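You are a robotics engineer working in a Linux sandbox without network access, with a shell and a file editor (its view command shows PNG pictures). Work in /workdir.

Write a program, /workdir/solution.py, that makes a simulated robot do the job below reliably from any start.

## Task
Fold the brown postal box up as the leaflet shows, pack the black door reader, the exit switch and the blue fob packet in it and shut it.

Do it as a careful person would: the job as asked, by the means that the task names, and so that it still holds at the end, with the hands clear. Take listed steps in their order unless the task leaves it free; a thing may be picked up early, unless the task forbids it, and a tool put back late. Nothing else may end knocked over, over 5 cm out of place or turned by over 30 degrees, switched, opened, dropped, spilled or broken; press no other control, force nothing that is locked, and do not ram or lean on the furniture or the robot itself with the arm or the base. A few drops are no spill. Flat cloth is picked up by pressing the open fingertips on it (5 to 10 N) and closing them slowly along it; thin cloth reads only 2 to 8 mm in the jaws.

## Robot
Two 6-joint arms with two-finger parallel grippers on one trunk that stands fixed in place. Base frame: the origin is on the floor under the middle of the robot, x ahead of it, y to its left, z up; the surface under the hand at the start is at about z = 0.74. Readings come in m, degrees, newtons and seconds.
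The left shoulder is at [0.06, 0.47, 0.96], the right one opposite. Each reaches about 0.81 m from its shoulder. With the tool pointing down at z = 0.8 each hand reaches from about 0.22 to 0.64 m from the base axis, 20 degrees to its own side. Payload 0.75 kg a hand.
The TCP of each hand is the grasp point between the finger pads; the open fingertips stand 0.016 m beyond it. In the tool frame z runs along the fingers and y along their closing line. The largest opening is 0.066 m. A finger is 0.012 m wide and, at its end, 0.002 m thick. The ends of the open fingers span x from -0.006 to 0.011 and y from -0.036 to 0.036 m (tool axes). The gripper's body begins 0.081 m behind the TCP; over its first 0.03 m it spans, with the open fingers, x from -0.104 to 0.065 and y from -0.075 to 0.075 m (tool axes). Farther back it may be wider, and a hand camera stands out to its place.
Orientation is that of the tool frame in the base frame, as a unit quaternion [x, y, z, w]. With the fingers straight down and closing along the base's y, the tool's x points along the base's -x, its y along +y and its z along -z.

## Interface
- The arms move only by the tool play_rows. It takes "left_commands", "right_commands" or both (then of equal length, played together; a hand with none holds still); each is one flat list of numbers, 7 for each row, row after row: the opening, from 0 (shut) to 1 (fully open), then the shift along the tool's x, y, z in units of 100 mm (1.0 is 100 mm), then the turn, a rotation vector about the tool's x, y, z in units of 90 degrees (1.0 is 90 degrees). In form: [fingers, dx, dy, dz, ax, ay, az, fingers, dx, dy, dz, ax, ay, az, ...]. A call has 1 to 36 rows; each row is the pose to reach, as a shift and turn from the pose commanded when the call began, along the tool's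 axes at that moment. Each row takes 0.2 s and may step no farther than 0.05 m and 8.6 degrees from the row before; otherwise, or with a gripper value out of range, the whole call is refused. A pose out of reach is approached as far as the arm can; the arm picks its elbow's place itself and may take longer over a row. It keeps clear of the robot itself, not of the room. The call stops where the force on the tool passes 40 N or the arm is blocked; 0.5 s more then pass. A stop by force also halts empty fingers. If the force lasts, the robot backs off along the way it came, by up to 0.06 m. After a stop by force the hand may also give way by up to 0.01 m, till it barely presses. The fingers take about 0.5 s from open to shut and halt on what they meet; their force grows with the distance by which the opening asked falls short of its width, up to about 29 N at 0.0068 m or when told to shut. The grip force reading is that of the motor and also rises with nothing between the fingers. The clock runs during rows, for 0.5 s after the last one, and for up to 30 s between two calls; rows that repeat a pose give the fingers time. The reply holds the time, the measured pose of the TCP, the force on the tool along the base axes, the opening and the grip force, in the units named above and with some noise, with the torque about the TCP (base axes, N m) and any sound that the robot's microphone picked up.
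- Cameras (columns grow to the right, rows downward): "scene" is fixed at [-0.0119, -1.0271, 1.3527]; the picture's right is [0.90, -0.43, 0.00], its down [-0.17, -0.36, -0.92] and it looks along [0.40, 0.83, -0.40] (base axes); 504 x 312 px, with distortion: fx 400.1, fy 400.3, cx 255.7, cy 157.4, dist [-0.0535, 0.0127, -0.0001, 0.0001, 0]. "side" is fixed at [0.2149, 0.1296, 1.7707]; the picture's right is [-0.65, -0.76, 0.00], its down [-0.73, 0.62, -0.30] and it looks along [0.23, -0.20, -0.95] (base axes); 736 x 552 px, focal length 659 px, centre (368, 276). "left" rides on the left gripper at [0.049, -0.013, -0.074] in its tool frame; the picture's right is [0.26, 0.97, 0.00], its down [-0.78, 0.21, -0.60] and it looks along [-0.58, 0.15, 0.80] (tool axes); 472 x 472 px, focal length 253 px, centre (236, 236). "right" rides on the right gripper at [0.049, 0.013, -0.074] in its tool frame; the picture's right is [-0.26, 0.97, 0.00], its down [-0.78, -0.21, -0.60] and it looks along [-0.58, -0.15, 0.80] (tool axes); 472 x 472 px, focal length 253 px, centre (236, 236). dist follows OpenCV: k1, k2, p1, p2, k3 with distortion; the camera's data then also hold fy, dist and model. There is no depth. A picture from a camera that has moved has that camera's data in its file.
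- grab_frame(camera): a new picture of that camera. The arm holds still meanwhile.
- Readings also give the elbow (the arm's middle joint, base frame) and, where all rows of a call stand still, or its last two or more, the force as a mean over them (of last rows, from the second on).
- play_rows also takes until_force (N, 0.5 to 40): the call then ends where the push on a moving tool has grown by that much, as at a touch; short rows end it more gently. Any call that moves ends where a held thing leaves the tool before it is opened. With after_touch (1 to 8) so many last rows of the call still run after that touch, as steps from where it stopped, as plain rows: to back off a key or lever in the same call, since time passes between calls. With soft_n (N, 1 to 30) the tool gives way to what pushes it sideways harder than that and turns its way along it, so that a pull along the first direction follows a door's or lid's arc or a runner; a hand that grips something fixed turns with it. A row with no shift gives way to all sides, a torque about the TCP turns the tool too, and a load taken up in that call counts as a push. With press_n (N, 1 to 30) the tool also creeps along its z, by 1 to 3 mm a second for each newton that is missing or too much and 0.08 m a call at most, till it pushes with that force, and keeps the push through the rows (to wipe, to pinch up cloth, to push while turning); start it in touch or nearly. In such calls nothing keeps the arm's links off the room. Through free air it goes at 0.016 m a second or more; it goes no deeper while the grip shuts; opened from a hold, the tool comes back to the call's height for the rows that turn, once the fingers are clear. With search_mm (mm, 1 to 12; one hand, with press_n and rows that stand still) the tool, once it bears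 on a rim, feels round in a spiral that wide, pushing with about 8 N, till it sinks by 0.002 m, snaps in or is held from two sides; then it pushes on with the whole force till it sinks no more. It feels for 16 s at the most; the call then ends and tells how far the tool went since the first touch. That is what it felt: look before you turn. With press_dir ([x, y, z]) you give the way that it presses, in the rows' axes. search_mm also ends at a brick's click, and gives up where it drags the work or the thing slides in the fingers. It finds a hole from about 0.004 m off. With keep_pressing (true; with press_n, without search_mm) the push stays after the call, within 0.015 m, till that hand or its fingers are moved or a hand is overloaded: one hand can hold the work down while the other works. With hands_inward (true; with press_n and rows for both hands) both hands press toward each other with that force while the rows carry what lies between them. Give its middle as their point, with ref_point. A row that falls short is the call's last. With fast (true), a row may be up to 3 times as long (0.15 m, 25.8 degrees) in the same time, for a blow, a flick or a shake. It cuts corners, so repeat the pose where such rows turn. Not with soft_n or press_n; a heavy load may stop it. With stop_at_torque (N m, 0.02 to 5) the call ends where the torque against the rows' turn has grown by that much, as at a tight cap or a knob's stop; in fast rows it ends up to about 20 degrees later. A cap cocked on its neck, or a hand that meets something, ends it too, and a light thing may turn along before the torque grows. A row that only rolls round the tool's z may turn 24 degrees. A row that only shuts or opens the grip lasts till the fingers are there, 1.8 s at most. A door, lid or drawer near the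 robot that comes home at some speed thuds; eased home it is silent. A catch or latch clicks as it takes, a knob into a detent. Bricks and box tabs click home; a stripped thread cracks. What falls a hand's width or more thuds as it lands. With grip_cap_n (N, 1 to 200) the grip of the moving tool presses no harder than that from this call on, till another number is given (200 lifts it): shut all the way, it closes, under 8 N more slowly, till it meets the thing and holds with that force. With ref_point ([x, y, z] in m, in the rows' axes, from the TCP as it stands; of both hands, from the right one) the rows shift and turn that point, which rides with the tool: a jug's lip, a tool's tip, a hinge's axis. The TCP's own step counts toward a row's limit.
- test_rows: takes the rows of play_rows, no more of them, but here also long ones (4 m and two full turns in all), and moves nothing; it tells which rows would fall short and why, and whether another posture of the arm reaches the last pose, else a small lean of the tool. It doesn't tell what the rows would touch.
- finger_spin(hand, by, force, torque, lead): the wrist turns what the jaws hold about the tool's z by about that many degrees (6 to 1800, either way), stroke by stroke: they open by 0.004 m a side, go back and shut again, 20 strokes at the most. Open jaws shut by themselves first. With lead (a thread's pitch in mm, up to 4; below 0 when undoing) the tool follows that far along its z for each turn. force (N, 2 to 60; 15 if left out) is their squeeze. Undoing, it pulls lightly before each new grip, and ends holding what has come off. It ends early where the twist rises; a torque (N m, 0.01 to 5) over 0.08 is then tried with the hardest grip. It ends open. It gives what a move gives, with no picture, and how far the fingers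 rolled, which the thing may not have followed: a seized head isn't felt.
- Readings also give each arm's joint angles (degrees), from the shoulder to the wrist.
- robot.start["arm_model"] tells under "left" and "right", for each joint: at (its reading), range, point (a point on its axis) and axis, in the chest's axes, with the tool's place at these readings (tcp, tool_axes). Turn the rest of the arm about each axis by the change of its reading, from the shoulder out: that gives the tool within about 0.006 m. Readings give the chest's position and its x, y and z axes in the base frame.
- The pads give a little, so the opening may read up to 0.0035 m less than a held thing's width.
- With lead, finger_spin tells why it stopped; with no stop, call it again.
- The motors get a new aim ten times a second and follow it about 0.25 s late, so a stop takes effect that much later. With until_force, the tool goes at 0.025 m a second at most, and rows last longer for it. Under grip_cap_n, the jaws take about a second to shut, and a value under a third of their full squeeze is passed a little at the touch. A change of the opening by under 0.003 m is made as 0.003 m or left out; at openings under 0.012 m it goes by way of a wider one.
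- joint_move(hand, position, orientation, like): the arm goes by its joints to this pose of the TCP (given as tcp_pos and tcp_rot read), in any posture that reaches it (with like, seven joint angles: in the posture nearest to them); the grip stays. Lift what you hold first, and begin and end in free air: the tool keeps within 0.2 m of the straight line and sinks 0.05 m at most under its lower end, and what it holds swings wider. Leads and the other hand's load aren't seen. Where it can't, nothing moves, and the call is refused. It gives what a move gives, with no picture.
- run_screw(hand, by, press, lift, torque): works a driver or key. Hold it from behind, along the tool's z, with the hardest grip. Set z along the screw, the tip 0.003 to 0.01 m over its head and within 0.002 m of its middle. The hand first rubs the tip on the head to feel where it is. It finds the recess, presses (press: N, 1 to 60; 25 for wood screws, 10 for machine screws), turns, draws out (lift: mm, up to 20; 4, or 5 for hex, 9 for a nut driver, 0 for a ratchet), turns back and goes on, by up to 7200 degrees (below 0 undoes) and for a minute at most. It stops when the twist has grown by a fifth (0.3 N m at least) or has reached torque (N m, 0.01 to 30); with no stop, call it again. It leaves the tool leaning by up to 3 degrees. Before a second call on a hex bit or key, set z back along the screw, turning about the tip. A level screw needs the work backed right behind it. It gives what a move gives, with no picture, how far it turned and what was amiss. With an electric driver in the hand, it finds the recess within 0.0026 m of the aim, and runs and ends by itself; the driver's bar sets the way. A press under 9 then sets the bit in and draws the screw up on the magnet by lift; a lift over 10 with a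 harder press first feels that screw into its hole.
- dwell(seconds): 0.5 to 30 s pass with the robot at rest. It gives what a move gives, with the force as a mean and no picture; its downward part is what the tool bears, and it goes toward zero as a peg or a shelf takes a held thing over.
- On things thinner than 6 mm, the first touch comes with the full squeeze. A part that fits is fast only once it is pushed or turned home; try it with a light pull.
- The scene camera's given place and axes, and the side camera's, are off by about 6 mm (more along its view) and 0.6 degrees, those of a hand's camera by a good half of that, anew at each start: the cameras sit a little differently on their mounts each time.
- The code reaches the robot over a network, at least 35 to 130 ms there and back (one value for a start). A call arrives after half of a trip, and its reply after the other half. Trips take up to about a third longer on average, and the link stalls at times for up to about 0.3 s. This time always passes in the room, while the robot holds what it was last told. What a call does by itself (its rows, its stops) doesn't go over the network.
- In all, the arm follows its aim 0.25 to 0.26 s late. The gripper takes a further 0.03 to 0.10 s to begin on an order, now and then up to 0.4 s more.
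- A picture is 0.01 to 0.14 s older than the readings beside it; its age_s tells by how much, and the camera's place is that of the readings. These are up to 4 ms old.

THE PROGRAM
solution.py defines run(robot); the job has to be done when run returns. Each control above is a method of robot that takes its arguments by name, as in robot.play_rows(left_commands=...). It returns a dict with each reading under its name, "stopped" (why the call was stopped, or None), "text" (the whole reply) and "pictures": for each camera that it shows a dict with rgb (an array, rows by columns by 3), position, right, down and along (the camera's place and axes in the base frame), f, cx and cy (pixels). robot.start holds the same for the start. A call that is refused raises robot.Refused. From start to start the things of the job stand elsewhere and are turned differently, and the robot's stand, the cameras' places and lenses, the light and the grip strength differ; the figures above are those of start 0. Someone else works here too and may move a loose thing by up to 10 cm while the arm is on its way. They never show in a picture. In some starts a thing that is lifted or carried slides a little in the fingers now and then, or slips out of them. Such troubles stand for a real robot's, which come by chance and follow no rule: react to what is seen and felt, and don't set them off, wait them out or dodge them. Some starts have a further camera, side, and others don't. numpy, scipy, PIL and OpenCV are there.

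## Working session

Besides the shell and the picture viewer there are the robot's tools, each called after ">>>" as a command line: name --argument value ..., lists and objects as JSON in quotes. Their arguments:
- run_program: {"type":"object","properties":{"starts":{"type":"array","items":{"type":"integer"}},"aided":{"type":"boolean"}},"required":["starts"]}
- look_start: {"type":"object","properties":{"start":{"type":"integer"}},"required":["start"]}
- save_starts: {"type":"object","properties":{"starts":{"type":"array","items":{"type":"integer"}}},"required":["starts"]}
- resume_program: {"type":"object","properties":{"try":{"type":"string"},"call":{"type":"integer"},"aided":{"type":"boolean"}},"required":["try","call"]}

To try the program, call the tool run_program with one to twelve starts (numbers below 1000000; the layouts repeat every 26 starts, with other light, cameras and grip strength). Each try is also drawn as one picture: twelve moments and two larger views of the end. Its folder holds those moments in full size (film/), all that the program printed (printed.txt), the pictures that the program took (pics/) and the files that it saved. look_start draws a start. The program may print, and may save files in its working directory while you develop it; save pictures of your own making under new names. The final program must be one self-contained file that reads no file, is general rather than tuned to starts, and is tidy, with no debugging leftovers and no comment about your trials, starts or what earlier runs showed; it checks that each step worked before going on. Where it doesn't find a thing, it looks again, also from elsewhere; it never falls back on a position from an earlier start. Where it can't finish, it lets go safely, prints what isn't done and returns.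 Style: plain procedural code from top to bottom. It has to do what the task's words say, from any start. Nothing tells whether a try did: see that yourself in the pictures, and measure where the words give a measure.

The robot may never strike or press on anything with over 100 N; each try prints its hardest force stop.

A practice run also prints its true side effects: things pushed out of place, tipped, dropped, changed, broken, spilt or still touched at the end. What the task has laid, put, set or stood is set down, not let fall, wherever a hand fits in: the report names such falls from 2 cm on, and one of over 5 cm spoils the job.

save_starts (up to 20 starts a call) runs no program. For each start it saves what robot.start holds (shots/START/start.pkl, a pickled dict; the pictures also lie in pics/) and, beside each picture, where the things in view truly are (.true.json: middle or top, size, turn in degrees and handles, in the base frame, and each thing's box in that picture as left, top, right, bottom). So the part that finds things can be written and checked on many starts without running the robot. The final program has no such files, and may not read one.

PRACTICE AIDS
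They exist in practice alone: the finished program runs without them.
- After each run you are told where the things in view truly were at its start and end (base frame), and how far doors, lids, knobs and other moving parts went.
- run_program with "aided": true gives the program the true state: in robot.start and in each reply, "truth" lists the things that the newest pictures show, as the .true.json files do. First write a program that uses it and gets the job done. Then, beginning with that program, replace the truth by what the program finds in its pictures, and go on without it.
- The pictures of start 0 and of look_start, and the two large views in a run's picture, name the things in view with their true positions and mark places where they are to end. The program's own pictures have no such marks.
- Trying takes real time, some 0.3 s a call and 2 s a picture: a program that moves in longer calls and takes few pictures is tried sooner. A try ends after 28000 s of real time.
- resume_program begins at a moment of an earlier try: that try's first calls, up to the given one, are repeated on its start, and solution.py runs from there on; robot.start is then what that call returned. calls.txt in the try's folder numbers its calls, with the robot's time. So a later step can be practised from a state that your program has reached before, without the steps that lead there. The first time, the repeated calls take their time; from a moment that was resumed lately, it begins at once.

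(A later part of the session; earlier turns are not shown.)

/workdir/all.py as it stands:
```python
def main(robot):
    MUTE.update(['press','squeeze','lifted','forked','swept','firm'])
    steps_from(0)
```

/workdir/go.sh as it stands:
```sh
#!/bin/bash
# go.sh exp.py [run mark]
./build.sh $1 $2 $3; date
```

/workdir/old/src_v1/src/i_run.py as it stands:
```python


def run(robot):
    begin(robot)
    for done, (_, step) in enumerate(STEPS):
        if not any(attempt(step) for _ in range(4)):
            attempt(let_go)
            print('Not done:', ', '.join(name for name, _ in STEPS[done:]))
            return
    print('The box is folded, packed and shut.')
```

```bash
cd /workdir && ./go.sh all.py && cat src/i_run.py src/h_steps.py
```

```text
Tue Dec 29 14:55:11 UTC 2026


def run(robot):
    begin(robot)
    for done, (name, step) in enumerate(STEPS):
        for _ in range(4):
            if attempt(step):
                break
            print('This has not worked:', name)
        else:
            attempt(let_go)
            print('Not done:', ', '.join(name for name, _ in STEPS[done:]))
            return
    print('The box is folded, packed and shut.')


# ---------------------------------------------------------------- the steps; each tells whether it has worked

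VIEWS = {  # fingertips' place over the blank, heading and lean
    'left': [(0, 115, 185, -90, 5), (-50, 130, 90, 0, 5), (90, 90, 65, -90, 10), (-80, 90, 65, -130, 5), (-50, -60, 75, -30, 20)],
    'right': [(0, -275, 185, 90, 5), (-40, -280, 95, 0, 8), (80, -270, 75, 90, 15), (-85, -275, 70, 110, 5), (-40, -110, 75, 65, 40)]}
FOLDING, LID_FOLDING, PACKING = (0.394, 0.205), (0.39, 0.17), (0.375, 0.055)
SIDES = {'far side': 139.5, 'near side': -139.5}
EARS = ('far front ear', 'near front ear', 'near back ear', 'far back ear')


def find_blank():
    """Finds the blank roughly, from high above the table."""
    for y in (0.18, 0.33, 0.08):
        shot = look_from('left', frame([0.36, y, 1.05], heading(-10, -4)))
        card, cells = from_above(shot, card_likeness(shot), np.array([0.42, 0.08, TABLE]), 0.36)
        if (card > 0).sum() > 2500:
            job.box = standing(*np.median(cells[card > 0], 0)[:2] + [0, 0.06], 0)
            job.box, _, share = fit_box([shot], {}, (30, 15, 8, 4))
            if share > AGREED:
                return
    raise Trouble('the blank is not to be seen')


def calibrate(count):
    """Fits the arms to the blank as seen from so many poses of each hand. Tells whether enough of the sights agree."""
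    sights, mounts = [], []
    for hand in HANDS:
        for i, (*point, yaw, lean) in enumerate(VIEWS[hand][:count]):
            shot = look_from(hand, placed(np.array(point), heading(yaw, lean)))
            mount, information, seen = sight_fingers(shot)
            if seen > 70:
                mounts.append((hand, mount, root_of(information, [0.4 * MM, 0.005])))
            if i == 0:
                job.box = fit_box([shot], {}, (15, 8, 4))[0]
            camera, information, fitted = sight_blank(shot, (20, 10, 5, 3, 3))
            sights.append((shot, camera, root_of(information, [0.6 * MM, 0.002])))
            error = fit_arms(sights, mounts)
            rp_cal(hand, seen, fitted, error)
            if fitted < 40 or error > 1.5:
                sights.pop()
                fit_arms(sights, mounts)
        park(hand)
    return all(sum(shot.hand == hand for shot, _, _ in sights) > 0.7 * count for hand in HANDS)


def lay_out():
    """Finds the blank, slides it to where both hands reach it and calibrates the arms on it."""
    park('right')
    find_blank()
    if not calibrate(2):
        return False
    bring_to(*FOLDING, 7)
    return calibrate(5)


def bend(hand, panel, edge, R, place, top=34):
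    """Prises a flap up until it stands clear of the table; its crease keeps about half of a bend of 18 degrees or more."""
    for attempt in range(4):
        if job.angles[panel] < 13:
            bring_to(*place, 6 if attempt else 22)
            reached = prise(hand, panel, edge, R, top)
            if reached >= 18:
                job.angles[panel] = min(job.angles[panel] + reached / 2, top / 2) - 2
            survey(hand, steps=(8, 4))
    if job.angles[panel] < 13:
        raise Trouble(f'the {panel} does not come up')


def raise_sides():
    """Both sides are folded past upright, so that they stand upright once they have sprung back."""
    for side, x in reversed(SIDES.items()):
        bend('left', side, (x, 0), heading(-90, 5), FOLDING)
    pin('right', 3, -73, heading(85, 46))
    for side, x in SIDES.items():
        if job.angles[side] < 87:
            sweep('left', side, (x, 35), heading(-90, 18), 157, tilt=20 if x > 0 else 0)
            front, back = (side.replace('side', end) for end in ('front ear', 'back ear'))
            job.angles[back] = -35
            survey('left', {side: 92, front: -35})
            job.angles[back] = job.angles[front]
    release('right')
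    return min(job.angles[side] for side in SIDES) >= 87


def turn_ears_in():
    pin('right', -20, -265, heading(60, 30), 14)
    for ear in EARS:
        if job.angles[ear] < 60:
            fold_ear(ear)
            survey('left', {ear: 88, PANELS[ear][0]: 87})
    release('right')
    return min(job.angles[ear] for ear in EARS) >= 60


def hold_base():
    if not np.any(arms['right'].push):
        pin('right', 5, -58, heading(75, 44))


def raise_front_wall():
    bend('left', 'inner wall', (-10, 183), heading(0), FOLDING, 45)
    hold_base()
    sweep('left', 'front wall', (0, 183), heading(0), 88, 'inner wall')
    crease_wall_top()
    job.angles.update({'wall top': 30, 'inner wall': 22})
    survey('left', {'front wall': 44})
    return job.angles['front wall'] >= 30


def roll_front_wall():
    """The front wall is rolled over the ears, and stays upright only if its tabs have taken."""
    if job.angles['front wall'] < 80:
        hold_base()
        clicked = roll_over()
        release('right')
        park('right')
        job.angles.update({panel: 90 for panel in (*SIDES, *EARS)})
        job.angles.update({'wall top': 80, 'inner wall': 100} if clicked else {'wall top': 45, 'inner wall': 60})
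        survey('left', {'front wall': 90 if clicked else 52}, (4,) if clicked else (8, 4))
    if job.angles['front wall'] < 80:
        job.angles.update({'wall top': 45, 'inner wall': 60})
        return False
    job.angles.update({'front wall': 90, 'wall top': 90, 'inner wall': 90})
    pin('left', 0, 79, heading(-90, -10), 12, 53)
    move(left=way(push=-18 * Z), rest=2)
    rp('seat', 'left', 'front wall', 'wall top', 'inner wall')
    release('left')
    return True


def raise_lid_flaps():
    """The wings and the flap are folded far enough to go into the box when the lid comes down."""
    bring_to(*LID_FOLDING, 8)
    bend('right', 'far wing', (127.5, -243), heading(90, 9), LID_FOLDING)
    bend('right', 'near wing', (-127.5, -225), heading(90, 5), LID_FOLDING)
    bend('right', 'lid flap', (0, -322), heading(0, 5), LID_FOLDING)
    bring_to(*LID_FOLDING, 7)
    mark('bent')
    pin('left', 15, -158, heading(-70, 30) @ rot('z', -60), 22)
    flaps = (('far wing', (127.5, -238), heading(90, 34), 146, 20, 86),
             ('near wing', (-127.5, -248), heading(107, 22), 156, 15, 88),
             ('lid flap', (30, -322), rot('x', 15) @ DOWN, 122, 10, 55))
    for panel, edge, R, top, tilt, least in flaps:
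        if job.angles[panel] < least:
            sweep('right', panel, edge, R, top, tilt=tilt)
            survey('right', {panel: 0.68 * (top - 15)})
    release('left')
    return all(job.angles[panel] >= least for panel, *_, least in flaps)


def raise_back_wall():
    """The back wall is folded up with the lid on it; it springs back about halfway."""
    pin('left', 0, 20, heading(-90, 28), 15)
    swing_back_up()
    job.angles['back wall'] = 42
    park('right')
    release('left')
    survey('left', {'back wall': 42})
    return job.angles['back wall'] > 30


SLOTS = {  # place in the box, turn, the hand's lean, the room along the good's length
    'door reader': (0, -45, 0, 15, 20), 'exit switch': (31, 22, 90, 23, 3), 'fob packet': (-31, 23, 90, 23, 3)}
BOARD = TABLE + 8 * MM


def seek(name):
    """Looks over the table beside the box, and then over the box, for one of the goods."""
    for x, y, lean in ((0.41, -0.4, 3), (0.41, -0.28, 3), (0.41, -0.52, 3), (0.41, -0.16, 3), (0.33, -0.06, 15), (0.5, -0.2, 20)):
        shot = look_from('right', frame([x, y, 1.0], heading(90, lean)))
        found = find_good(shot, name, np.array([0.43, y + 0.004 * lean, BOARD]), 0.25)
        if found is not None:
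            return found
    raise Trouble(f'the {name} is not to be seen')


def grasp_on(good, lean):
    """The tool's pose for taking a good that lies at this pose, leaning away from the right arm."""
    R = heading(0 if good[:2, 0] @ [1, 1] > 0 else 180, lean)
    return good @ frame(np.array([0, 0, 3.5 * MM]) - R @ (CORNER - [6, 0, 0]) * MM + Z * 6 * MM * np.sin(np.radians(lean)), R)


def apart(A, B, free=0):
    """How far two poses of a good differ, in mm at its middle or its ends, beyond a free shift along its length."""
    x, y, yaw = place_of(inv(A) @ B)
    return max(np.hypot(max(0, abs(x) / MM - free), y / MM), 45 * abs(np.sin(yaw)))


def lid_stands():
    return job.angles['back wall'] - job.angles['base'] > 30


def find_box_again():
    """What falls on the open lid lays it flat on the table and tips the base up; the lid then springs back less far."""
    states = {(tip, back) for back in range(0, 41, 10) for tip in (0, back)}
    survey('left', steps=(15, 8, 4), guesses=[{'base': tip, 'back wall': back} for tip, back in states])


def make_room(grasp):
    """Slides the box off if its lid would be in the way of the hand."""
    body = apply(grasp, [(x, y, -0.081) for x in (-0.104, 0.065) for y in (-0.07, 0.07)])
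    body += np.outer(np.maximum(0, TABLE + 0.14 - body[:, 2]), grasp[:3, 2] / grasp[2, 2])
    x, y, _ = place_of(job.box)
    clear = body[:, 1].max() + 0.25
    abreast = body[:, 0].min() < x + 0.11 and body[:, 0].max() > x - 0.11
    if abreast and grasp[1, 3] < y - 0.09 and y < clear and lid_stands():
        park('right')
        bring_to(PACKING[0], clear + 0.01, 8)


def home_in(name, lean):
    """Brings the open hand to just above one of the goods, by looks from ever nearer. Gives its pose, or None."""
    found, change = seek(name), 100
    for _ in range(8):
        grasp, close = grasp_on(found, lean), change < 20
        if close:
            move(right=way(backed(grasp, 35)), step=0.02)
            settle('right', within=2 * MM, tries=2)
            shot = look('right')
        else:
            make_room(grasp)
            shot = look_from('right', backed(grasp, 110))
        before, found = found, find_good(shot, name, found[:3, 3], 0.13)
        change = 100 if found is None else apart(before, found)
        if close and change < 5:
            return found
        if close and change >= 20:
            move(right=way(backed(grasp, 110)))
        if found is None:
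            break
    return None


def holding(name):
    return abs(arms['right'].width / MM - GOODS[name][1]) < 5 and job.reply['right_grasp_force'] > 4


def pick(name, lean):
    """Feels for the surface beside one of the goods and takes it up. Tells whether the hand holds it.
    What lies lower than the board also lies that much farther ahead than it seemed to the slanting camera."""
    arm, found = arms['right'], home_in(name, lean)
    if found is None:
        return False
    grasp = grasp_on(found, lean)
    move(right=[way(backed(grasp, 24), 0.057), way(), way(raised(grasp, 3))], step=0.006)
    rp('lowered', 'right')
    if arm.pose[2, 3] - arm.aim[2, 3] < 5 * MM:
        for depth in np.arange(4.5, 15, 2.5):
            move(right=way(raised(grasp, -depth)), step=0.004)
            if arm.force[2] > 7:
                break
        rp('touched', 'right')
        lower = np.clip(grasp[2, 3] - arm.pose[2, 3] - 3.5 * MM, 0, BOARD - TABLE)
        move(right=way(frame(lower * (unit(grasp[:3, 2] * [1, 1, 0]) - Z)) @ grasp), step=0.004)
        settle('right', within=3 * MM, tries=2)
        move(right=way(grip=0), rest=5, options=dict(grip_cap_n=12))
        rp('gripped', 'right')
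        if holding(name):
            job.carrying = True
            move(right=[way(raised(arm.aim, 8)), way(backed(raised(grasp, 8), 110))], step=0.015)
            return True
    open_hand(0.057)
    return False


def open_hand(width):
    """Lets go with the right hand and draws it back."""
    job.carrying = False
    move(right=[way(grip=width), way(push=[0, 0, 0]), way()], options=dict(grip_cap_n=200))
    move(right=[way(backed(arms['right'].aim, 25)), way(raised(backed(arms['right'].aim, 25), 40))], step=0.012)


def pack(name):
    """Sets one of the goods down in its place in the box, and looks whether it lies there."""
    x, y, yaw, lean, room = SLOTS[name]
    if job.box[1, 3] > 0.15 and lid_stands():
        bring_to(*PACKING, 8)
    park('left')
    if not pick(name, lean):
        return False
    if holding(name) and (not lid_stands() or abs(job.box[1, 3] - PACKING[1]) > 0.012):
        job.angles.update({'base': 0, 'back wall': 42})
        travel('right', frame([0.36, -0.36, 0.96], arms['right'].aim[:3, :3]))
        find_box_again()
        bring_to(*PACKING, 8)
        park('left')
    goal = job.box @ frame(np.array([x, y, 3]) * MM, rot('z', yaw))
    T = grasp_on(goal, lean)
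    if holding(name):
        travel('right', raised(T, 65))
    if holding(name):
        settle('right', within=2 * MM, tries=2)
        rp('carried', 'right')
        move(right=[way(raised(T, 10)), way()], step=0.012)
    if not holding(name):
        print(f'The {name} has slipped out of the fingers.')
        open_hand(JAWS)
        park('right')
        find_box_again()
        return False
    job.carrying = False
    move(right=[way(raised(T, -2)), way(push=-3 * Z), way()], step=0.003)
    rp('set down', 'right')
    open_hand(0.054)
    found = find_good(look_from('right', backed(T, 110)), name, goal[:3, 3], 0.06)
    rp_packed(name, found)
    return found is not None and apart(goal, found, room) < 10


def look_at_lid():
    """Once the lid has been swung over, it has either sprung up halfway or lies on the box."""
    park('right')
    if job.angles['lid'] < 20:
        survey('left')
    else:
        survey('left', {'lid': 70}, (8, 4), [{'back wall': 49, 'lid flap': 73}, {'back wall': 88, 'lid flap': 88}])


def shut_box():
    """Brings the lid down with its wings and its flap inside the walls."""
    look_at_lid()
    if job.angles['back wall'] > 70:
        travel('right', backstop(50).T, 0)
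        travel('left', tuck(98, 80).T, JAWS)
        tuck_flap_in(64)
    else:
        bring_to(*PACKING, 22)
        swing_lid_over()
        tuck_flap_in(74)
    home = press_lid_home()
    look_at_lid()
    park('left')
    return home and job.angles['back wall'] > 70 and job.angles['lid'] > 82


STEPS = [('lay the blank out', lay_out), ('raise the sides', raise_sides), ('turn the ears in', turn_ears_in),
         ('raise the front wall', raise_front_wall), ('roll the front wall over', roll_front_wall),
         ("raise the lid's wings and flap", raise_lid_flaps), ('raise the back wall', raise_back_wall),
         *((f'pack the {name}', lambda name=name: pack(name)) for name in SLOTS), ('shut the box', shut_box)]


def begin(robot):
    job.robot, job.box = robot, np.eye(4)
    job.angles = {panel: 0 for panel in PANELS}
    set_up_arms(robot.start)
    for hand in HANDS:
        learn_colour_cast(robot.start['pictures'][hand], hand)


def set_down():
    """Puts what the right hand carries down on the table, clear of the box."""
    arm = arms['right']
    travel('right', frame([0.42, -0.27, TABLE + 0.06], arm.pose[:3, :3]))
    while arm.force[2] < 7 and arm.aim[2, 3] > TABLE + 0.008:
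        move(right=way(raised(arm.aim, -2.5)))
    open_hand(JAWS)


def let_go():
    """Frees both hands and parks them."""
    for arm in arms.values():
        sent = arm.sent
        aim_at_reading(arm)
        arm.sent, arm.grip = sent, min(arm.grip, arm.width / JAWS)
    if job.carrying:
        set_down()
    for hand, arm in arms.items():
        move(**{hand: [way(grip=min(JAWS, arm.width + 0.012)), way()]}, options=dict(grip_cap_n=200))
        release(hand)
        park(hand)


def attempt(step):
    try:
        return step()
    except (Trouble, job.robot.Refused) as trouble:
        print(trouble)
        if step is not let_go:
            attempt(let_go)
        return False
```

>>> run_program --starts '[223,224,225,226,227,228,229,230,231,232,233,234]' --aided true

```text
start 223: the program ran to its end; ended at 1240 s after 609 calls; force stops 0; side effects: none; picture: runs/091_start223/film.png
truly, at the start (base frame, m): brown postal box middle [0.5, 0.2, 0.741], turned -180.0 degrees; black door reader middle [0.567, -0.272, 0.757], turned -97.0 degrees; brown postal box inside top [0.5, 0.198, 0.743], turned -180.0 degrees; exit switch middle [0.482, -0.262, 0.757], turned -97.0 degrees; blue fob packet middle [0.4, -0.252, 0.756], turned -97.0 degrees; brown postal box right side middle [0.384, 0.2, 0.741], turned to 0.0 degrees (shut 90.0, open 0.0); brown postal box right back ear middle [0.385, 0.094, 0.741], turned to 0.0 degrees (shut 90.0, open 0.0); brown postal box right front ear middle [0.384, 0.307, 0.741], turned to -0.0 degrees (shut 90.0, open 0.0); brown postal box right lid wing middle [0.395, -0.01, 0.741], turned to 0.0 degrees (shut 90.0, open 0.0); brown postal box back wall middle [0.5, 0.094, 0.741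], turned to -0.0 degrees (shut 90.0, open 0.0); order board middle [0.477, -0.261, 0.744], turned -97.0 degrees; brown postal box front wall middle [0.5, 0.305, 0.741], turned to -0.0 degrees (shut 90.0, open 0.0); brown postal box lid flap middle [0.5, -0.103, 0.741], turned to 0.0 degrees (shut 90.0, open 0.0); brown postal box lid middle [0.5, -0.007, 0.741], turned to 0.0 degrees (shut 90.0, open 0.0); brown postal box wall top middle [0.5, 0.333, 0.741], turned to -0.0 degrees (shut 90.0, open 0.0); brown postal box inner wall middle [0.5, 0.36, 0.741], turned to 0.0 degrees (shut 90.0, open 0.0)
truly, at the end (base frame, m): brown postal box middle [0.384, 0.06, 0.741], turned 179.0 degrees; black door reader middle [0.386, 0.015, 0.752], turned 180.0 degrees; brown postal box inside top [0.384, 0.058, 0.743], turned 179.0 degrees; exit switch middle [0.413, 0.08, 0.752], turned -91.0 degrees; blue fob packet middle [0.352, 0.085, 0.751], turned -91.0 degrees; order board middle [0.477, -0.261, 0.744], turned -97.0 degrees; brown postal box wall top middle [0.385, 0.138, 0.79], turned to 87.2 degrees (shut 90.0, open 0.0); brown postal box right front ear middle [0.323, 0.139, 0.765], turned to 89.6 degrees (shut 90.0, open 0.0); brown postal box front wall middle [0.385, 0.142, 0.766], turned to 89.4 degrees (shut 90.0, open 0.0); brown postal box lid flap middle [0.385, 0.13, 0.774], turned to 88.1 degrees (shut 90.0, open 0.0); brown postal box inner wall middle [0.385, 0.134, 0.766], turned to 92.0 degrees (shut 90.0, open 0.0); brown postal box left front ear middle [0.447, 0.137, 0.765], turned to 89.6 degrees (shut 90.0, open 0.0); brown postal box lid middle [0.384, 0.053, 0.791], turned to 91.2 degrees (shut 90.0, open 0.0); brown postal box right lid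 wing middle [0.297, 0.057, 0.773], turned to 90.9 degrees (shut 90.0, open 0.0); brown postal box right side middle [0.292, 0.061, 0.766], turned to 90.0 degrees (shut 90.0, open 0.0); brown postal box back wall middle [0.383, -0.023, 0.766], turned to 87.3 degrees (shut 90.0, open 0.0)
truly, parts that move: brown postal box right side turns from 90 (shut) to 0 (open) degrees: 0 at the start, -0.3 to 158.3 on the way, 90 at the end; brown postal box right back ear turns from 90 (shut) to 0 (open) degrees: 0 at the start, -70.6 to 154.8 on the way, 89.6 at the end; brown postal box right front ear turns from 90 (shut) to 0 (open) degrees: -0 at the start, -70.6 to 153.4 on the way, 89.6 at the end; brown postal box right lid wing turns from 90 (shut) to 0 (open) degrees: 0 at the start, 0 to 162.7 on the way, 90.9 at the end; brown postal box back wall turns from 90 (shut) to 0 (open) degrees: -0 at the start, -0.6 to 90.5 on the way, 87.3 at the end; brown postal box front wall turns from 90 (shut) to 0 (open) degrees: -0 at the start, -0.8 to 90.5 on the way, 89.4 at the end; brown postal box lid flap turns from 90 (shut) to 0 (open) degrees: 0 at the start, 0 to 128 on the way, 88.1 at the end; brown postal box lid turns from 90 (shut) to 0 (open) degrees: 0 at the start, -1 to 91.2 on the way, 91.2 at the end

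start 224: the program ran to its end; ended at 1121 s after 548 calls; force stops 0; side effects: none; picture: runs/091_start224/film.png
truly, at the start (base frame, m): brown postal box middle [0.45, 0.1, 0.741], turned -180.0 degrees; black door reader middle [0.335, -0.323, 0.757], turned 81.0 degrees; brown postal box inside top [0.45, 0.098, 0.743], turned -180.0 degrees; exit switch middle [0.419, -0.336, 0.757], turned 81.0 degrees; blue fob packet middle [0.501, -0.349, 0.756], turned 81.0 degrees; order board middle [0.424, -0.337, 0.744], turned 81.0 degrees; brown postal box lid flap middle [0.45, -0.203, 0.741], turned to 0.0 degrees (shut 90.0, open 0.0); brown postal box right back ear middle [0.335, -0.006, 0.741], turned to 0.0 degrees (shut 90.0, open 0.0); brown postal box right side middle [0.334, 0.1, 0.741], turned to 0.0 degrees (shut 90.0, open 0.0); brown postal box right lid wing middle [0.345, -0.11, 0.741], turned to 0.0 degrees (shut 90.0, open 0.0); brown postal box back wall middle [0.45, -0.006, 0.741], turned to -0.0 degrees (shut 90.0, open 0.0); brown postal box lid middle [0.45, -0.107, 0.741], turned to 0.0 degrees (shut 90.0, open 0.0); brown postal box right front ear middle [0.334, 0.207, 0.741], turned to -0.0 degrees (shut 90.0, open 0.0); brown postal box left lid wing middle [0.555, -0.11, 0.741], turned to 0.0 degrees (shut 90.0, open 0.0); brown postal box front wall middle [0.45, 0.205, 0.741], turned to -0.0 degrees (shut 90.0, open 0.0); brown postal box wall top middle [0.45, 0.233, 0.741], turned to -0.0 degrees (shut 90.0, open 0.0)
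truly, at the end (base frame, m): brown postal box middle [0.375, 0.06, 0.741], turned 180.0 degrees; black door reader middle [0.379, 0.015, 0.752], turned 2.0 degrees; brown postal box inside top [0.375, 0.058, 0.743], turned 180.0 degrees; exit switch middle [0.407, 0.079, 0.752], turned 90.0 degrees; blue fob packet middle [0.344, 0.079, 0.751], turned 91.0 degrees; order board middle [0.424, -0.337, 0.744], turned 81.0 degrees; brown postal box wall top middle [0.375, 0.139, 0.789], turned to 90.6 degrees (shut 90.0, open 0.0); brown postal box right front ear middle [0.312, 0.139, 0.766], turned to 89.6 degrees (shut 90.0, open 0.0); brown postal box front wall middle [0.375, 0.142, 0.766], turned to 89.4 degrees (shut 90.0, open 0.0); brown postal box lid flap middle [0.375, 0.13, 0.774], turned to 88.3 degrees (shut 90.0, open 0.0); brown postal box inner wall middle [0.375, 0.135, 0.766], turned to 88.6 degrees (shut 90.0, open 0.0); brown postal box left front ear middle [0.437, 0.138, 0.766], turned to 89.6 degrees (shut 90.0, open 0.0); brown postal box lid middle [0.375, 0.053, 0.792], turned to 91.0 degrees (shut 90.0, open 0.0); brown postal box right lid wing middle [0.288, 0.057, 0.773], turned to 90.6 degrees (shut 90.0, open 0.0); brown postal box back wall middle [0.375, -0.023, 0.766], turned to 87.3 degrees (shut 90.0, open 0.0); brown postal box right side middle [0.283, 0.06, 0.766], turned to 89.9 degrees (shut 90.0, open 0.0)
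truly, parts that move: brown postal box lid flap turns from 90 (shut) to 0 (open) degrees: 0 at the start, 0 to 126.1 on the way, 88.3 at the end; brown postal box right back ear turns from 90 (shut) to 0 (open) degrees: 0 at the start, -69.2 to 154.8 on the way, 89.8 at the end; brown postal box right side turns from 90 (shut) to 0 (open) degrees: 0 at the start, 0 to 157.9 on the way, 89.9 at the end; brown postal box right lid wing turns from 90 (shut) to 0 (open) degrees: 0 at the start, 0 to 159.7 on the way, 90.6 at the end; brown postal box back wall turns from 90 (shut) to 0 (open) degrees: -0 at the start, -0.3 to 90.5 on the way, 87.3 at the end; brown postal box lid turns from 90 (shut) to 0 (open) degrees: 0 at the start, -1 to 91 on the way, 91 at the end; brown postal box right front ear turns from 90 (shut) to 0 (open) degrees: -0 at the start, -69.3 to 152.4 on the way, 89.6 at the end; brown postal box left lid wing turns from 90 (shut) to 0 (open) degrees: 0 at the start, 0 to 156.1 on the way, 93 at the end

start 225: the program ran to its end; ended at 1331 s after 660 calls; force stops 0; side effects: none; picture: runs/091_start225/film.png
truly, at the start (base frame, m): brown postal box middle [0.4, 0.15, 0.741], turned -180.0 degrees; black door reader middle [0.483, -0.304, 0.757], turned -74.0 degrees; brown postal box inside top [0.4, 0.148, 0.743], turned -180.0 degrees; exit switch middle [0.401, -0.327, 0.757], turned -74.0 degrees; blue fob packet middle [0.321, -0.349, 0.756], turned -74.0 degrees; brown postal box back wall middle [0.4, 0.044, 0.741], turned to -0.0 degrees (shut 90.0, open 0.0); order board middle [0.396, -0.328, 0.744], turned -74.0 degrees; brown postal box right back ear middle [0.285, 0.044, 0.741], turned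 to 0.0 degrees (shut 90.0, open 0.0); brown postal box lid middle [0.4, -0.057, 0.741], turned to 0.0 degrees (shut 90.0, open 0.0); brown postal box right lid wing middle [0.295, -0.06, 0.741], turned to 0.0 degrees (shut 90.0, open 0.0); brown postal box right side middle [0.284, 0.15, 0.741], turned to 0.0 degrees (shut 90.0, open 0.0); brown postal box lid flap middle [0.4, -0.153, 0.741], turned to 0.0 degrees (shut 90.0, open 0.0); brown postal box left back ear middle [0.515, 0.044, 0.741], turned to 0.0 degrees (shut 90.0, open 0.0); brown postal box left lid wing middle [0.505, -0.06, 0.741], turned to 0.0 degrees (shut 90.0, open 0.0); brown postal box left side middle [0.516, 0.15, 0.741], turned to 0.0 degrees (shut 90.0, open 0.0); brown postal box front wall middle [0.4, 0.255, 0.741], turned to -0.0 degrees (shut 90.0, open 0.0)
truly, at the end (base frame, m): brown postal box middle [0.376, 0.051, 0.741], turned 180.0 degrees; black door reader middle [0.378, 0.007, 0.752], turned -179.0 degrees; exit switch middle [0.409, 0.072, 0.752], turned -90.0 degrees; blue fob packet middle [0.349, 0.072, 0.751], turned -91.0 degrees; order board middle [0.396, -0.328, 0.744], turned -74.0 degrees; brown postal box wall top middle [0.376, 0.13, 0.79], turned to 89.3 degrees (shut 90.0, open 0.0); brown postal box right front ear middle [0.314, 0.13, 0.766], turned to 89.6 degrees (shut 90.0, open 0.0); brown postal box front wall middle [0.376, 0.133, 0.766], turned to 89.4 degrees (shut 90.0, open 0.0); brown postal box inner wall middle [0.376, 0.126, 0.766], turned to 89.8 degrees (shut 90.0, open 0.0); brown postal box lid flap middle [0.376, 0.121, 0.771], turned to 87.3 degrees (shut 90.0, open 0.0); brown postal box left front ear middle [0.438, 0.13, 0.766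], turned to 89.6 degrees (shut 90.0, open 0.0); brown postal box back wall middle [0.376, -0.032, 0.766], turned to 87.4 degrees (shut 90.0, open 0.0); brown postal box right back ear middle [0.311, -0.027, 0.765], turned to 89.8 degrees (shut 90.0, open 0.0); brown postal box lid middle [0.376, 0.044, 0.79], turned to 92.2 degrees (shut 90.0, open 0.0); brown postal box right lid wing middle [0.289, 0.047, 0.772], turned to 90.7 degrees (shut 90.0, open 0.0); brown postal box right side middle [0.284, 0.051, 0.766], turned to 89.9 degrees (shut 90.0, open 0.0)
truly, parts that move: brown postal box back wall turns from 90 (shut) to 0 (open) degrees: -0 at the start, -0.7 to 90.5 on the way, 87.4 at the end; brown postal box right back ear turns from 90 (shut) to 0 (open) degrees: 0 at the start, -72 to 154.2 on the way, 89.8 at the end; brown postal box lid turns from 90 (shut) to 0 (open) degrees: 0 at the start, -1 to 92.2 on the way, 92.2 at the end; brown postal box right lid wing turns from 90 (shut) to 0 (open) degrees: 0 at the start, 0 to 159.6 on the way, 90.7 at the end; brown postal box right side turns from 90 (shut) to 0 (open) degrees: 0 at the start, 0 to 158.8 on the way, 89.9 at the end; brown postal box lid flap turns from 90 (shut) to 0 (open) degrees: 0 at the start, 0 to 127.5 on the way, 87.3 at the end; brown postal box left back ear turns from 90 (shut) to 0 (open) degrees: 0 at the start, -73.5 to 153.4 on the way, 89.4 at the end; brown postal box left lid wing turns from 90 (shut) to 0 (open) degrees: 0 at the start, 0 to 165 on the way, 96.1 at the end

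start 226: the program ran to its end; ended at 1065 s after 530 calls; force stops 0; side effects: none; picture: runs/091_start226/film.png
truly, at the start (base frame, m): brown postal box middle [0.4, 0.2, 0.741], turned -180.0 degrees; black door reader middle [0.469, -0.258, 0.757], turned -76.0 degrees; brown postal box inside top [0.4, 0.198, 0.743], turned -180.0 degrees; exit switch middle [0.386, -0.278, 0.757], turned -76.0 degrees; blue fob packet middle [0.305, -0.297, 0.756], turned -76.0 degrees; brown postal box back wall middle [0.4, 0.094, 0.741], turned to -0.0 degrees (shut 90.0, open 0.0); brown postal box right back ear middle [0.285, 0.094, 0.741], turned to 0.0 degrees (shut 90.0, open 0.0); brown postal box lid middle [0.4, -0.007, 0.741], turned to 0.0 degrees (shut 90.0, open 0.0); brown postal box right lid wing middle [0.295, -0.01, 0.741], turned to 0.0 degrees (shut 90.0, open 0.0); brown postal box right side middle [0.284, 0.2, 0.741], turned to 0.0 degrees (shut 90.0, open 0.0); brown postal box left back ear middle [0.515, 0.094, 0.741], turned to 0.0 degrees (shut 90.0, open 0.0); brown postal box lid flap middle [0.4, -0.103, 0.741], turned to 0.0 degrees (shut 90.0, open 0.0); brown postal box left lid wing middle [0.505, -0.01, 0.741], turned to 0.0 degrees (shut 90.0, open 0.0); order board middle [0.381, -0.279, 0.744], turned -76.0 degrees; brown postal box left side middle [0.516, 0.2, 0.741], turned to 0.0 degrees (shut 90.0, open 0.0); brown postal box front wall middle [0.4, 0.305, 0.741], turned to -0.0 degrees (shut 90.0, open 0.0)
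truly, at the end (base frame, m): brown postal box middle [0.379, 0.054, 0.741], turned -180.0 degrees; black door reader middle [0.381, 0.01, 0.752], turned -180.0 degrees; brown postal box inside top [0.379, 0.053, 0.743], turned -180.0 degrees; exit switch middle [0.412, 0.083, 0.752], turned -88.0 degrees; blue fob packet middle [0.35, 0.08, 0.751], turned -90.0 degrees; order board middle [0.381, -0.279, 0.744], turned -76.0 degrees; brown postal box wall top middle [0.378, 0.133, 0.79], turned to 90.4 degrees (shut 90.0, open 0.0); brown postal box right front ear middle [0.316, 0.132, 0.765], turned to 89.6 degrees (shut 90.0, open 0.0); brown postal box front wall middle [0.378, 0.136, 0.766], turned to 89.4 degrees (shut 90.0, open 0.0); brown postal box lid flap middle [0.378, 0.125, 0.773], turned to 87.9 degrees (shut 90.0, open 0.0); brown postal box inner wall middle [0.378, 0.129, 0.766], turned to 88.8 degrees (shut 90.0, open 0.0); brown postal box left front ear middle [0.44, 0.133, 0.766], turned to 89.6 degrees (shut 90.0, open 0.0); brown postal box lid middle [0.379, 0.047, 0.791], turned to 91.6 degrees (shut 90.0, open 0.0); brown postal box right lid wing middle [0.292, 0.05, 0.773], turned to 91.1 degrees (shut 90.0, open 0.0); brown postal box right side middle [0.287, 0.054, 0.766], turned to 90.1 degrees (shut 90.0, open 0.0); brown postal box back wall middle [0.379, -0.028, 0.766], turned to 87.3 degrees (shut 90.0, open 0.0)
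truly, parts that move: brown postal box back wall turns from 90 (shut) to 0 (open) degrees: -0 at the start, -0.1 to 90.5 on the way, 87.3 at the end; brown postal box right back ear turns from 90 (shut) to 0 (open) degrees: 0 at the start, -70.5 to 152.4 on the way, 89.4 at the end; brown postal box lid turns from 90 (shut) to 0 (open) degrees: 0 at the start, -0.1 to 91.6 on the way, 91.6 at the end; brown postal box right lid wing turns from 90 (shut) to 0 (open) degrees: 0 at the start, 0 to 160.2 on the way, 91.1 at the end; brown postal box right side turns from 90 (shut) to 0 (open) degrees: 0 at the start, 0 to 158.3 on the way, 90.1 at the end; brown postal box left back ear turns from 90 (shut) to 0 (open) degrees: 0 at the start, -73.9 to 153.5 on the way, 89.4 at the end; brown postal box lid flap turns from 90 (shut) to 0 (open) degrees: 0 at the start, 0 to 129.1 on the way, 87.9 at the end; brown postal box left lid wing turns from 90 (shut) to 0 (open) degrees: 0 at the start, 0 to 159.1 on the way, 93.5 at the end

start 227: the program ran to its end; ended at 1119 s after 526 calls; force stops 0; side effects: none; picture: runs/091_start227/film.png
truly, at the start (base frame, m): brown postal box middle [0.45, 0.05, 0.741], turned -180.0 degrees; black door reader middle [0.513, -0.363, 0.757], turned -75.0 degrees; brown postal box inside top [0.45, 0.048, 0.743], turned -180.0 degrees; exit switch middle [0.43, -0.384, 0.757], turned -75.0 degrees; blue fob packet middle [0.35, -0.405, 0.756], turned -75.0 degrees; brown postal box right side middle [0.334, 0.05, 0.741], turned to 0.0 degrees (shut 90.0, open 0.0); brown postal box right back ear middle [0.335, -0.056, 0.741], turned to 0.0 degrees (shut 90.0, open 0.0); brown postal box back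 wall middle [0.45, -0.056, 0.741], turned to -0.0 degrees (shut 90.0, open 0.0); brown postal box right front ear middle [0.334, 0.157, 0.741], turned to -0.0 degrees (shut 90.0, open 0.0); brown postal box right lid wing middle [0.345, -0.16, 0.741], turned to 0.0 degrees (shut 90.0, open 0.0); brown postal box front wall middle [0.45, 0.155, 0.741], turned to -0.0 degrees (shut 90.0, open 0.0); brown postal box lid middle [0.45, -0.157, 0.741], turned to 0.0 degrees (shut 90.0, open 0.0); brown postal box wall top middle [0.45, 0.183, 0.741], turned to -0.0 degrees (shut 90.0, open 0.0); brown postal box left side middle [0.566, 0.05, 0.741], turned to 0.0 degrees (shut 90.0, open 0.0); brown postal box left back ear middle [0.565, -0.056, 0.741], turned to 0.0 degrees (shut 90.0, open 0.0); brown postal box inner wall middle [0.45, 0.21, 0.741], turned to 0.0 degrees (shut 90.0, open 0.0)
truly, at the end (base frame, m): brown postal box middle [0.379, 0.06, 0.741], turned 179.0 degrees; black door reader middle [0.383, 0.014, 0.752], turned 179.0 degrees; exit switch middle [0.411, 0.085, 0.752], turned -91.0 degrees; blue fob packet middle [0.349, 0.082, 0.751], turned -92.0 degrees; order board middle [0.426, -0.385, 0.744], turned -75.0 degrees; brown postal box wall top middle [0.381, 0.139, 0.789], turned to 91.1 degrees (shut 90.0, open 0.0); brown postal box right front ear middle [0.319, 0.14, 0.765], turned to 89.6 degrees (shut 90.0, open 0.0); brown postal box front wall middle [0.381, 0.142, 0.766], turned to 89.4 degrees (shut 90.0, open 0.0); brown postal box lid flap middle [0.381, 0.131, 0.775], turned to 88.5 degrees (shut 90.0, open 0.0); brown postal box inner wall middle [0.381, 0.135, 0.766], turned to 88.1 degrees (shut 90.0, open 0.0); brown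 postal box left front ear middle [0.443, 0.137, 0.766], turned to 89.6 degrees (shut 90.0, open 0.0); brown postal box lid middle [0.379, 0.053, 0.792], turned to 90.7 degrees (shut 90.0, open 0.0); brown postal box right lid wing middle [0.292, 0.059, 0.774], turned to 90.6 degrees (shut 90.0, open 0.0); brown postal box right side middle [0.288, 0.062, 0.766], turned to 90.1 degrees (shut 90.0, open 0.0); brown postal box back wall middle [0.377, -0.022, 0.766], turned to 87.2 degrees (shut 90.0, open 0.0); brown postal box right back ear middle [0.313, -0.017, 0.765], turned to 89.4 degrees (shut 90.0, open 0.0)
truly, parts that move: brown postal box right side turns from 90 (shut) to 0 (open) degrees: 0 at the start, 0 to 158.6 on the way, 90.1 at the end; brown postal box right back ear turns from 90 (shut) to 0 (open) degrees: 0 at the start, -71.5 to 153.5 on the way, 89.4 at the end; brown postal box back wall turns from 90 (shut) to 0 (open) degrees: -0 at the start, -1.3 to 90.5 on the way, 87.2 at the end; brown postal box right front ear turns from 90 (shut) to 0 (open) degrees: -0 at the start, -71.5 to 154.6 on the way, 89.6 at the end; brown postal box right lid wing turns from 90 (shut) to 0 (open) degrees: 0 at the start, 0 to 161.5 on the way, 90.6 at the end; brown postal box front wall turns from 90 (shut) to 0 (open) degrees: -0 at the start, -0.8 to 90.5 on the way, 89.4 at the end; brown postal box lid turns from 90 (shut) to 0 (open) degrees: 0 at the start, -0.8 to 91.2 on the way, 90.7 at the end; brown postal box wall top turns from 90 (shut) to 0 (open) degrees: -0 at the start, -0.6 to 97.3 on the way, 91.1 at the end

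start 228: the program ran to its end; ended at 1170 s after 583 calls; force stops 0; side effects: none; picture: runs/091_start228/film.png
truly, at the start (base frame, m): brown postal box middle [0.45, 0.05, 0.741], turned -180.0 degrees; black door reader middle [0.511, -0.414, 0.757], turned -113.0 degrees; brown postal box inside top [0.45, 0.048, 0.743], turned -180.0 degrees; exit switch middle [0.433, -0.381, 0.757], turned -113.0 degrees; blue fob packet middle [0.356, -0.349, 0.756], turned -113.0 degrees; order board middle [0.428, -0.379, 0.744], turned -113.0 degrees; brown postal box lid flap middle [0.45, -0.253, 0.741], turned to 0.0 degrees (shut 90.0, open 0.0); brown postal box right side middle [0.334, 0.05, 0.741], turned to 0.0 degrees (shut 90.0, open 0.0); brown postal box right back ear middle [0.335, -0.056, 0.741], turned to 0.0 degrees (shut 90.0, open 0.0); brown postal box right front ear middle [0.334, 0.157, 0.741], turned to -0.0 degrees (shut 90.0, open 0.0); brown postal box lid middle [0.45, -0.157, 0.741], turned to 0.0 degrees (shut 90.0, open 0.0); brown postal box right lid wing middle [0.345, -0.16, 0.741], turned to 0.0 degrees (shut 90.0, open 0.0); brown postal box back wall middle [0.45, -0.056, 0.741], turned to -0.0 degrees (shut 90.0, open 0.0); brown postal box front wall middle [0.45, 0.155, 0.741], turned to -0.0 degrees (shut 90.0, open 0.0); brown postal box left lid wing middle [0.555, -0.16, 0.741], turned to 0.0 degrees (shut 90.0, open 0.0); brown postal box wall top middle [0.45, 0.183, 0.741], turned to -0.0 degrees (shut 90.0, open 0.0)
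truly, at the end (base frame, m): brown postal box middle [0.384, 0.061, 0.741], turned -180.0 degrees; black door reader middle [0.387, 0.017, 0.752], turned 180.0 degrees; exit switch middle [0.414, 0.083, 0.752], turned -90.0 degrees; blue fob packet middle [0.356, 0.084, 0.751], turned -90.0 degrees; order board middle [0.428, -0.379, 0.744], turned -113.0 degrees; brown postal box wall top middle [0.384, 0.14, 0.79], turned to 90.1 degrees (shut 90.0, open 0.0); brown postal box right front ear middle [0.322, 0.139, 0.766], turned to 89.6 degrees (shut 90.0, open 0.0); brown postal box front wall middle [0.384, 0.143, 0.766], turned to 89.4 degrees (shut 90.0, open 0.0); brown postal box lid flap middle [0.384, 0.131, 0.774], turned to 88.1 degrees (shut 90.0, open 0.0); brown postal box inner wall middle [0.384, 0.136, 0.766], turned to 89.1 degrees (shut 90.0, open 0.0); brown postal box left front ear middle [0.447, 0.14, 0.766], turned to 89.6 degrees (shut 90.0, open 0.0); brown postal box lid middle [0.384, 0.054, 0.791], turned to 91.2 degrees (shut 90.0, open 0.0); brown postal box back wall middle [0.385, -0.022, 0.766], turned to 87.3 degrees (shut 90.0, open 0.0); brown postal box right back ear middle [0.32, -0.018, 0.765], turned to 89.4 degrees (shut 90.0, open 0.0); brown postal box right lid wing middle [0.298, 0.057, 0.773], turned to 91.3 degrees (shut 90.0, open 0.0); brown postal box right side middle [0.293, 0.061, 0.766], turned to 90.0 degrees (shut 90.0, open 0.0)
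truly, parts that move: brown postal box lid flap turns from 90 (shut) to 0 (open) degrees: 0 at the start, 0 to 124 on the way, 88.1 at the end; brown postal box right side turns from 90 (shut) to 0 (open) degrees: 0 at the start, 0 to 158 on the way, 90 at the end; brown postal box right back ear turns from 90 (shut) to 0 (open) degrees: 0 at the start, -69.6 to 152.7 on the way, 89.4 at the end; brown postal box right front ear turns from 90 (shut) to 0 (open) degrees: -0 at the start, -69.6 to 155.5 on the way, 89.6 at the end; brown postal box lid turns from 90 (shut) to 0 (open) degrees: 0 at the start, -0.8 to 91.2 on the way, 91.2 at the end; brown postal box right lid wing turns from 90 (shut) to 0 (open) degrees: 0 at the start, 0 to 160.2 on the way, 91.3 at the end; brown postal box back wall turns from 90 (shut) to 0 (open) degrees: -0 at the start, -1 to 90.5 on the way, 87.3 at the end; brown postal box front wall turns from 90 (shut) to 0 (open) degrees: -0 at the start, -0.6 to 90.6 on the way, 89.4 at the end

start 229: the program ran to its end; ended at 1314 s after 620 calls; force stops 0; side effects: none; picture: runs/091_start229/film.png
truly, at the start (base frame, m): brown postal box middle [0.5, 0.2, 0.741], turned -180.0 degrees; black door reader middle [0.587, -0.252, 0.757], turned -88.0 degrees; brown postal box inside top [0.5, 0.198, 0.743], turned -180.0 degrees; exit switch middle [0.502, -0.256, 0.757], turned -88.0 degrees; blue fob packet middle [0.42, -0.259, 0.756], turned -88.0 degrees; brown postal box right back ear middle [0.385, 0.094, 0.741], turned to 0.0 degrees (shut 90.0, open 0.0); brown postal box right side middle [0.384, 0.2, 0.741], turned to 0.0 degrees (shut 90.0, open 0.0); brown postal box right lid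 wing middle [0.395, -0.01, 0.741], turned to 0.0 degrees (shut 90.0, open 0.0); order board middle [0.497, -0.256, 0.744], turned -88.0 degrees; brown postal box back wall middle [0.5, 0.094, 0.741], turned to -0.0 degrees (shut 90.0, open 0.0); brown postal box lid flap middle [0.5, -0.103, 0.741], turned to 0.0 degrees (shut 90.0, open 0.0); brown postal box lid middle [0.5, -0.007, 0.741], turned to 0.0 degrees (shut 90.0, open 0.0); brown postal box right front ear middle [0.384, 0.307, 0.741], turned to -0.0 degrees (shut 90.0, open 0.0); brown postal box front wall middle [0.5, 0.305, 0.741], turned to -0.0 degrees (shut 90.0, open 0.0); brown postal box left back ear middle [0.615, 0.094, 0.741], turned to 0.0 degrees (shut 90.0, open 0.0); brown postal box wall top middle [0.5, 0.333, 0.741], turned to -0.0 degrees (shut 90.0, open 0.0)
truly, at the end (base frame, m): brown postal box middle [0.382, 0.054, 0.741], turned 179.0 degrees; black door reader middle [0.384, 0.011, 0.752], turned -179.0 degrees; exit switch middle [0.415, 0.079, 0.752], turned -91.0 degrees; blue fob packet middle [0.354, 0.08, 0.751], turned -91.0 degrees; order board middle [0.498, -0.256, 0.744], turned -88.0 degrees; brown postal box wall top middle [0.383, 0.132, 0.79], turned to 86.8 degrees (shut 90.0, open 0.0); brown postal box right front ear middle [0.321, 0.133, 0.766], turned to 89.6 degrees (shut 90.0, open 0.0); brown postal box front wall middle [0.383, 0.135, 0.766], turned to 89.4 degrees (shut 90.0, open 0.0); brown postal box inner wall middle [0.383, 0.128, 0.766], turned to 92.3 degrees (shut 90.0, open 0.0); brown postal box lid flap middle [0.383, 0.124, 0.771], turned to 87.3 degrees (shut 90.0, open 0.0); brown postal box left front ear middle [0.445, 0.131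, 0.765], turned to 89.6 degrees (shut 90.0, open 0.0); brown postal box right back ear middle [0.316, -0.024, 0.765], turned to 89.4 degrees (shut 90.0, open 0.0); brown postal box back wall middle [0.38, -0.029, 0.766], turned to 87.3 degrees (shut 90.0, open 0.0); brown postal box lid middle [0.381, 0.047, 0.79], turned to 92.3 degrees (shut 90.0, open 0.0); brown postal box right lid wing middle [0.295, 0.051, 0.772], turned to 90.5 degrees (shut 90.0, open 0.0); brown postal box right side middle [0.29, 0.055, 0.766], turned to 89.9 degrees (shut 90.0, open 0.0)
truly, parts that move: brown postal box right back ear turns from 90 (shut) to 0 (open) degrees: 0 at the start, -71.5 to 153.7 on the way, 89.4 at the end; brown postal box right side turns from 90 (shut) to 0 (open) degrees: 0 at the start, 0 to 158.6 on the way, 89.9 at the end; brown postal box right lid wing turns from 90 (shut) to 0 (open) degrees: 0 at the start, 0 to 160.2 on the way, 90.5 at the end; brown postal box back wall turns from 90 (shut) to 0 (open) degrees: -0 at the start, -0.6 to 90.5 on the way, 87.3 at the end; brown postal box lid flap turns from 90 (shut) to 0 (open) degrees: 0 at the start, 0 to 129.3 on the way, 87.3 at the end; brown postal box lid turns from 90 (shut) to 0 (open) degrees: 0 at the start, -1 to 92.3 on the way, 92.3 at the end; brown postal box right front ear turns from 90 (shut) to 0 (open) degrees: -0 at the start, -71.6 to 152.1 on the way, 89.6 at the end; brown postal box front wall turns from 90 (shut) to 0 (open) degrees: -0 at the start, -0.4 to 90.5 on the way, 89.4 at the end

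start 230: the program ran to its end; ended at 1042 s after 512 calls; force stops 0; side effects: none; picture: runs/091_start230/film.png
truly, at the start (base frame, m): brown postal box middle [0.45, 0.15, 0.741], turned -180.0 degrees; black door reader middle [0.512, -0.274, 0.757], turned -86.0 degrees; brown postal box inside top [0.45, 0.148, 0.743], turned -180.0 degrees; exit switch middle [0.427, -0.279, 0.757], turned -86.0 degrees; blue fob packet middle [0.344, -0.284, 0.756], turned -86.0 degrees; order board middle [0.422, -0.279, 0.744], turned -86.0 degrees; brown postal box right back ear middle [0.335, 0.044, 0.741], turned to 0.0 degrees (shut 90.0, open 0.0); brown postal box lid flap middle [0.45, -0.153, 0.741], turned to 0.0 degrees (shut 90.0, open 0.0); brown postal box right side middle [0.334, 0.15, 0.741], turned to 0.0 degrees (shut 90.0, open 0.0); brown postal box back wall middle [0.45, 0.044, 0.741], turned to -0.0 degrees (shut 90.0, open 0.0); brown postal box right lid wing middle [0.345, -0.06, 0.741], turned to 0.0 degrees (shut 90.0, open 0.0); brown postal box lid middle [0.45, -0.057, 0.741], turned to 0.0 degrees (shut 90.0, open 0.0); brown postal box right front ear middle [0.334, 0.257, 0.741], turned to -0.0 degrees (shut 90.0, open 0.0); brown postal box left back ear middle [0.565, 0.044, 0.741], turned to 0.0 degrees (shut 90.0, open 0.0); brown postal box front wall middle [0.45, 0.255, 0.741], turned to -0.0 degrees (shut 90.0, open 0.0); brown postal box left lid wing middle [0.555, -0.06, 0.741], turned to 0.0 degrees (shut 90.0, open 0.0)
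truly, at the end (base frame, m): brown postal box middle [0.371, 0.056, 0.741], turned 180.0 degrees; black door reader middle [0.371, 0.011, 0.752], turned -179.0 degrees; exit switch middle [0.399, 0.084, 0.752], turned -89.0 degrees; blue fob packet middle [0.338, 0.083, 0.751], turned -90.0 degrees; order board middle [0.422, -0.279, 0.744], turned -86.0 degrees; brown postal box wall top middle [0.371, 0.135, 0.789], turned to 91.8 degrees (shut 90.0, open 0.0); brown postal box right front ear middle [0.309, 0.135, 0.766], turned to 89.6 degrees (shut 90.0, open 0.0); brown postal box front wall middle [0.371, 0.138, 0.766], turned to 89.4 degrees (shut 90.0, open 0.0); brown postal box lid flap middle [0.371, 0.126, 0.771], turned to 87.4 degrees (shut 90.0, open 0.0); brown postal box inner wall middle [0.371, 0.131, 0.766], turned to 87.4 degrees (shut 90.0, open 0.0); brown postal box left front ear middle [0.433, 0.134, 0.765], turned to 89.6 degrees (shut 90.0, open 0.0); brown postal box lid middle [0.371, 0.049, 0.79], turned to 92.1 degrees (shut 90.0, open 0.0); brown postal box right lid wing middle [0.284, 0.052, 0.772], turned to 90.3 degrees (shut 90.0, open 0.0); brown postal box right side middle [0.279, 0.056, 0.766], turned to 90.0 degrees (shut 90.0, open 0.0); brown postal box back wall middle [0.37, -0.027, 0.766], turned to 87.3 degrees (shut 90.0, open 0.0); brown postal box right back ear middle [0.306, -0.022, 0.765], turned to 89.5 degrees (shut 90.0, open 0.0)
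truly, parts that move: brown postal box right back ear turns from 90 (shut) to 0 (open) degrees: 0 at the start, -64 to 153.1 on the way, 89.5 at the end; brown postal box lid flap turns from 90 (shut) to 0 (open) degrees: 0 at the start, 0 to 123 on the way, 87.4 at the end; brown postal box right side turns from 90 (shut) to 0 (open) degrees: 0 at the start, 0 to 156.2 on the way, 90 at the end; brown postal box back wall turns from 90 (shut) to 0 (open) degrees: -0 at the start, -0.1 to 90.5 on the way, 87.3 at the end; brown postal box right lid wing turns from 90 (shut) to 0 (open) degrees: 0 at the start, 0 to 162.3 on the way, 90.3 at the end; brown postal box lid turns from 90 (shut) to 0 (open) degrees: 0 at the start, -0.8 to 92.1 on the way, 92.1 at the end; brown postal box right front ear turns from 90 (shut) to 0 (open) degrees: -0 at the start, -64 to 151.8 on the way, 89.6 at the end; brown postal box left back ear turns from 90 (shut) to 0 (open) degrees: 0 at the start, -74.8 to 154 on the way, 89.6 at the end

start 231: the program ran to its end; ended at 1086 s after 515 calls; force stops 0; side effects: none; picture: runs/091_start231/film.png
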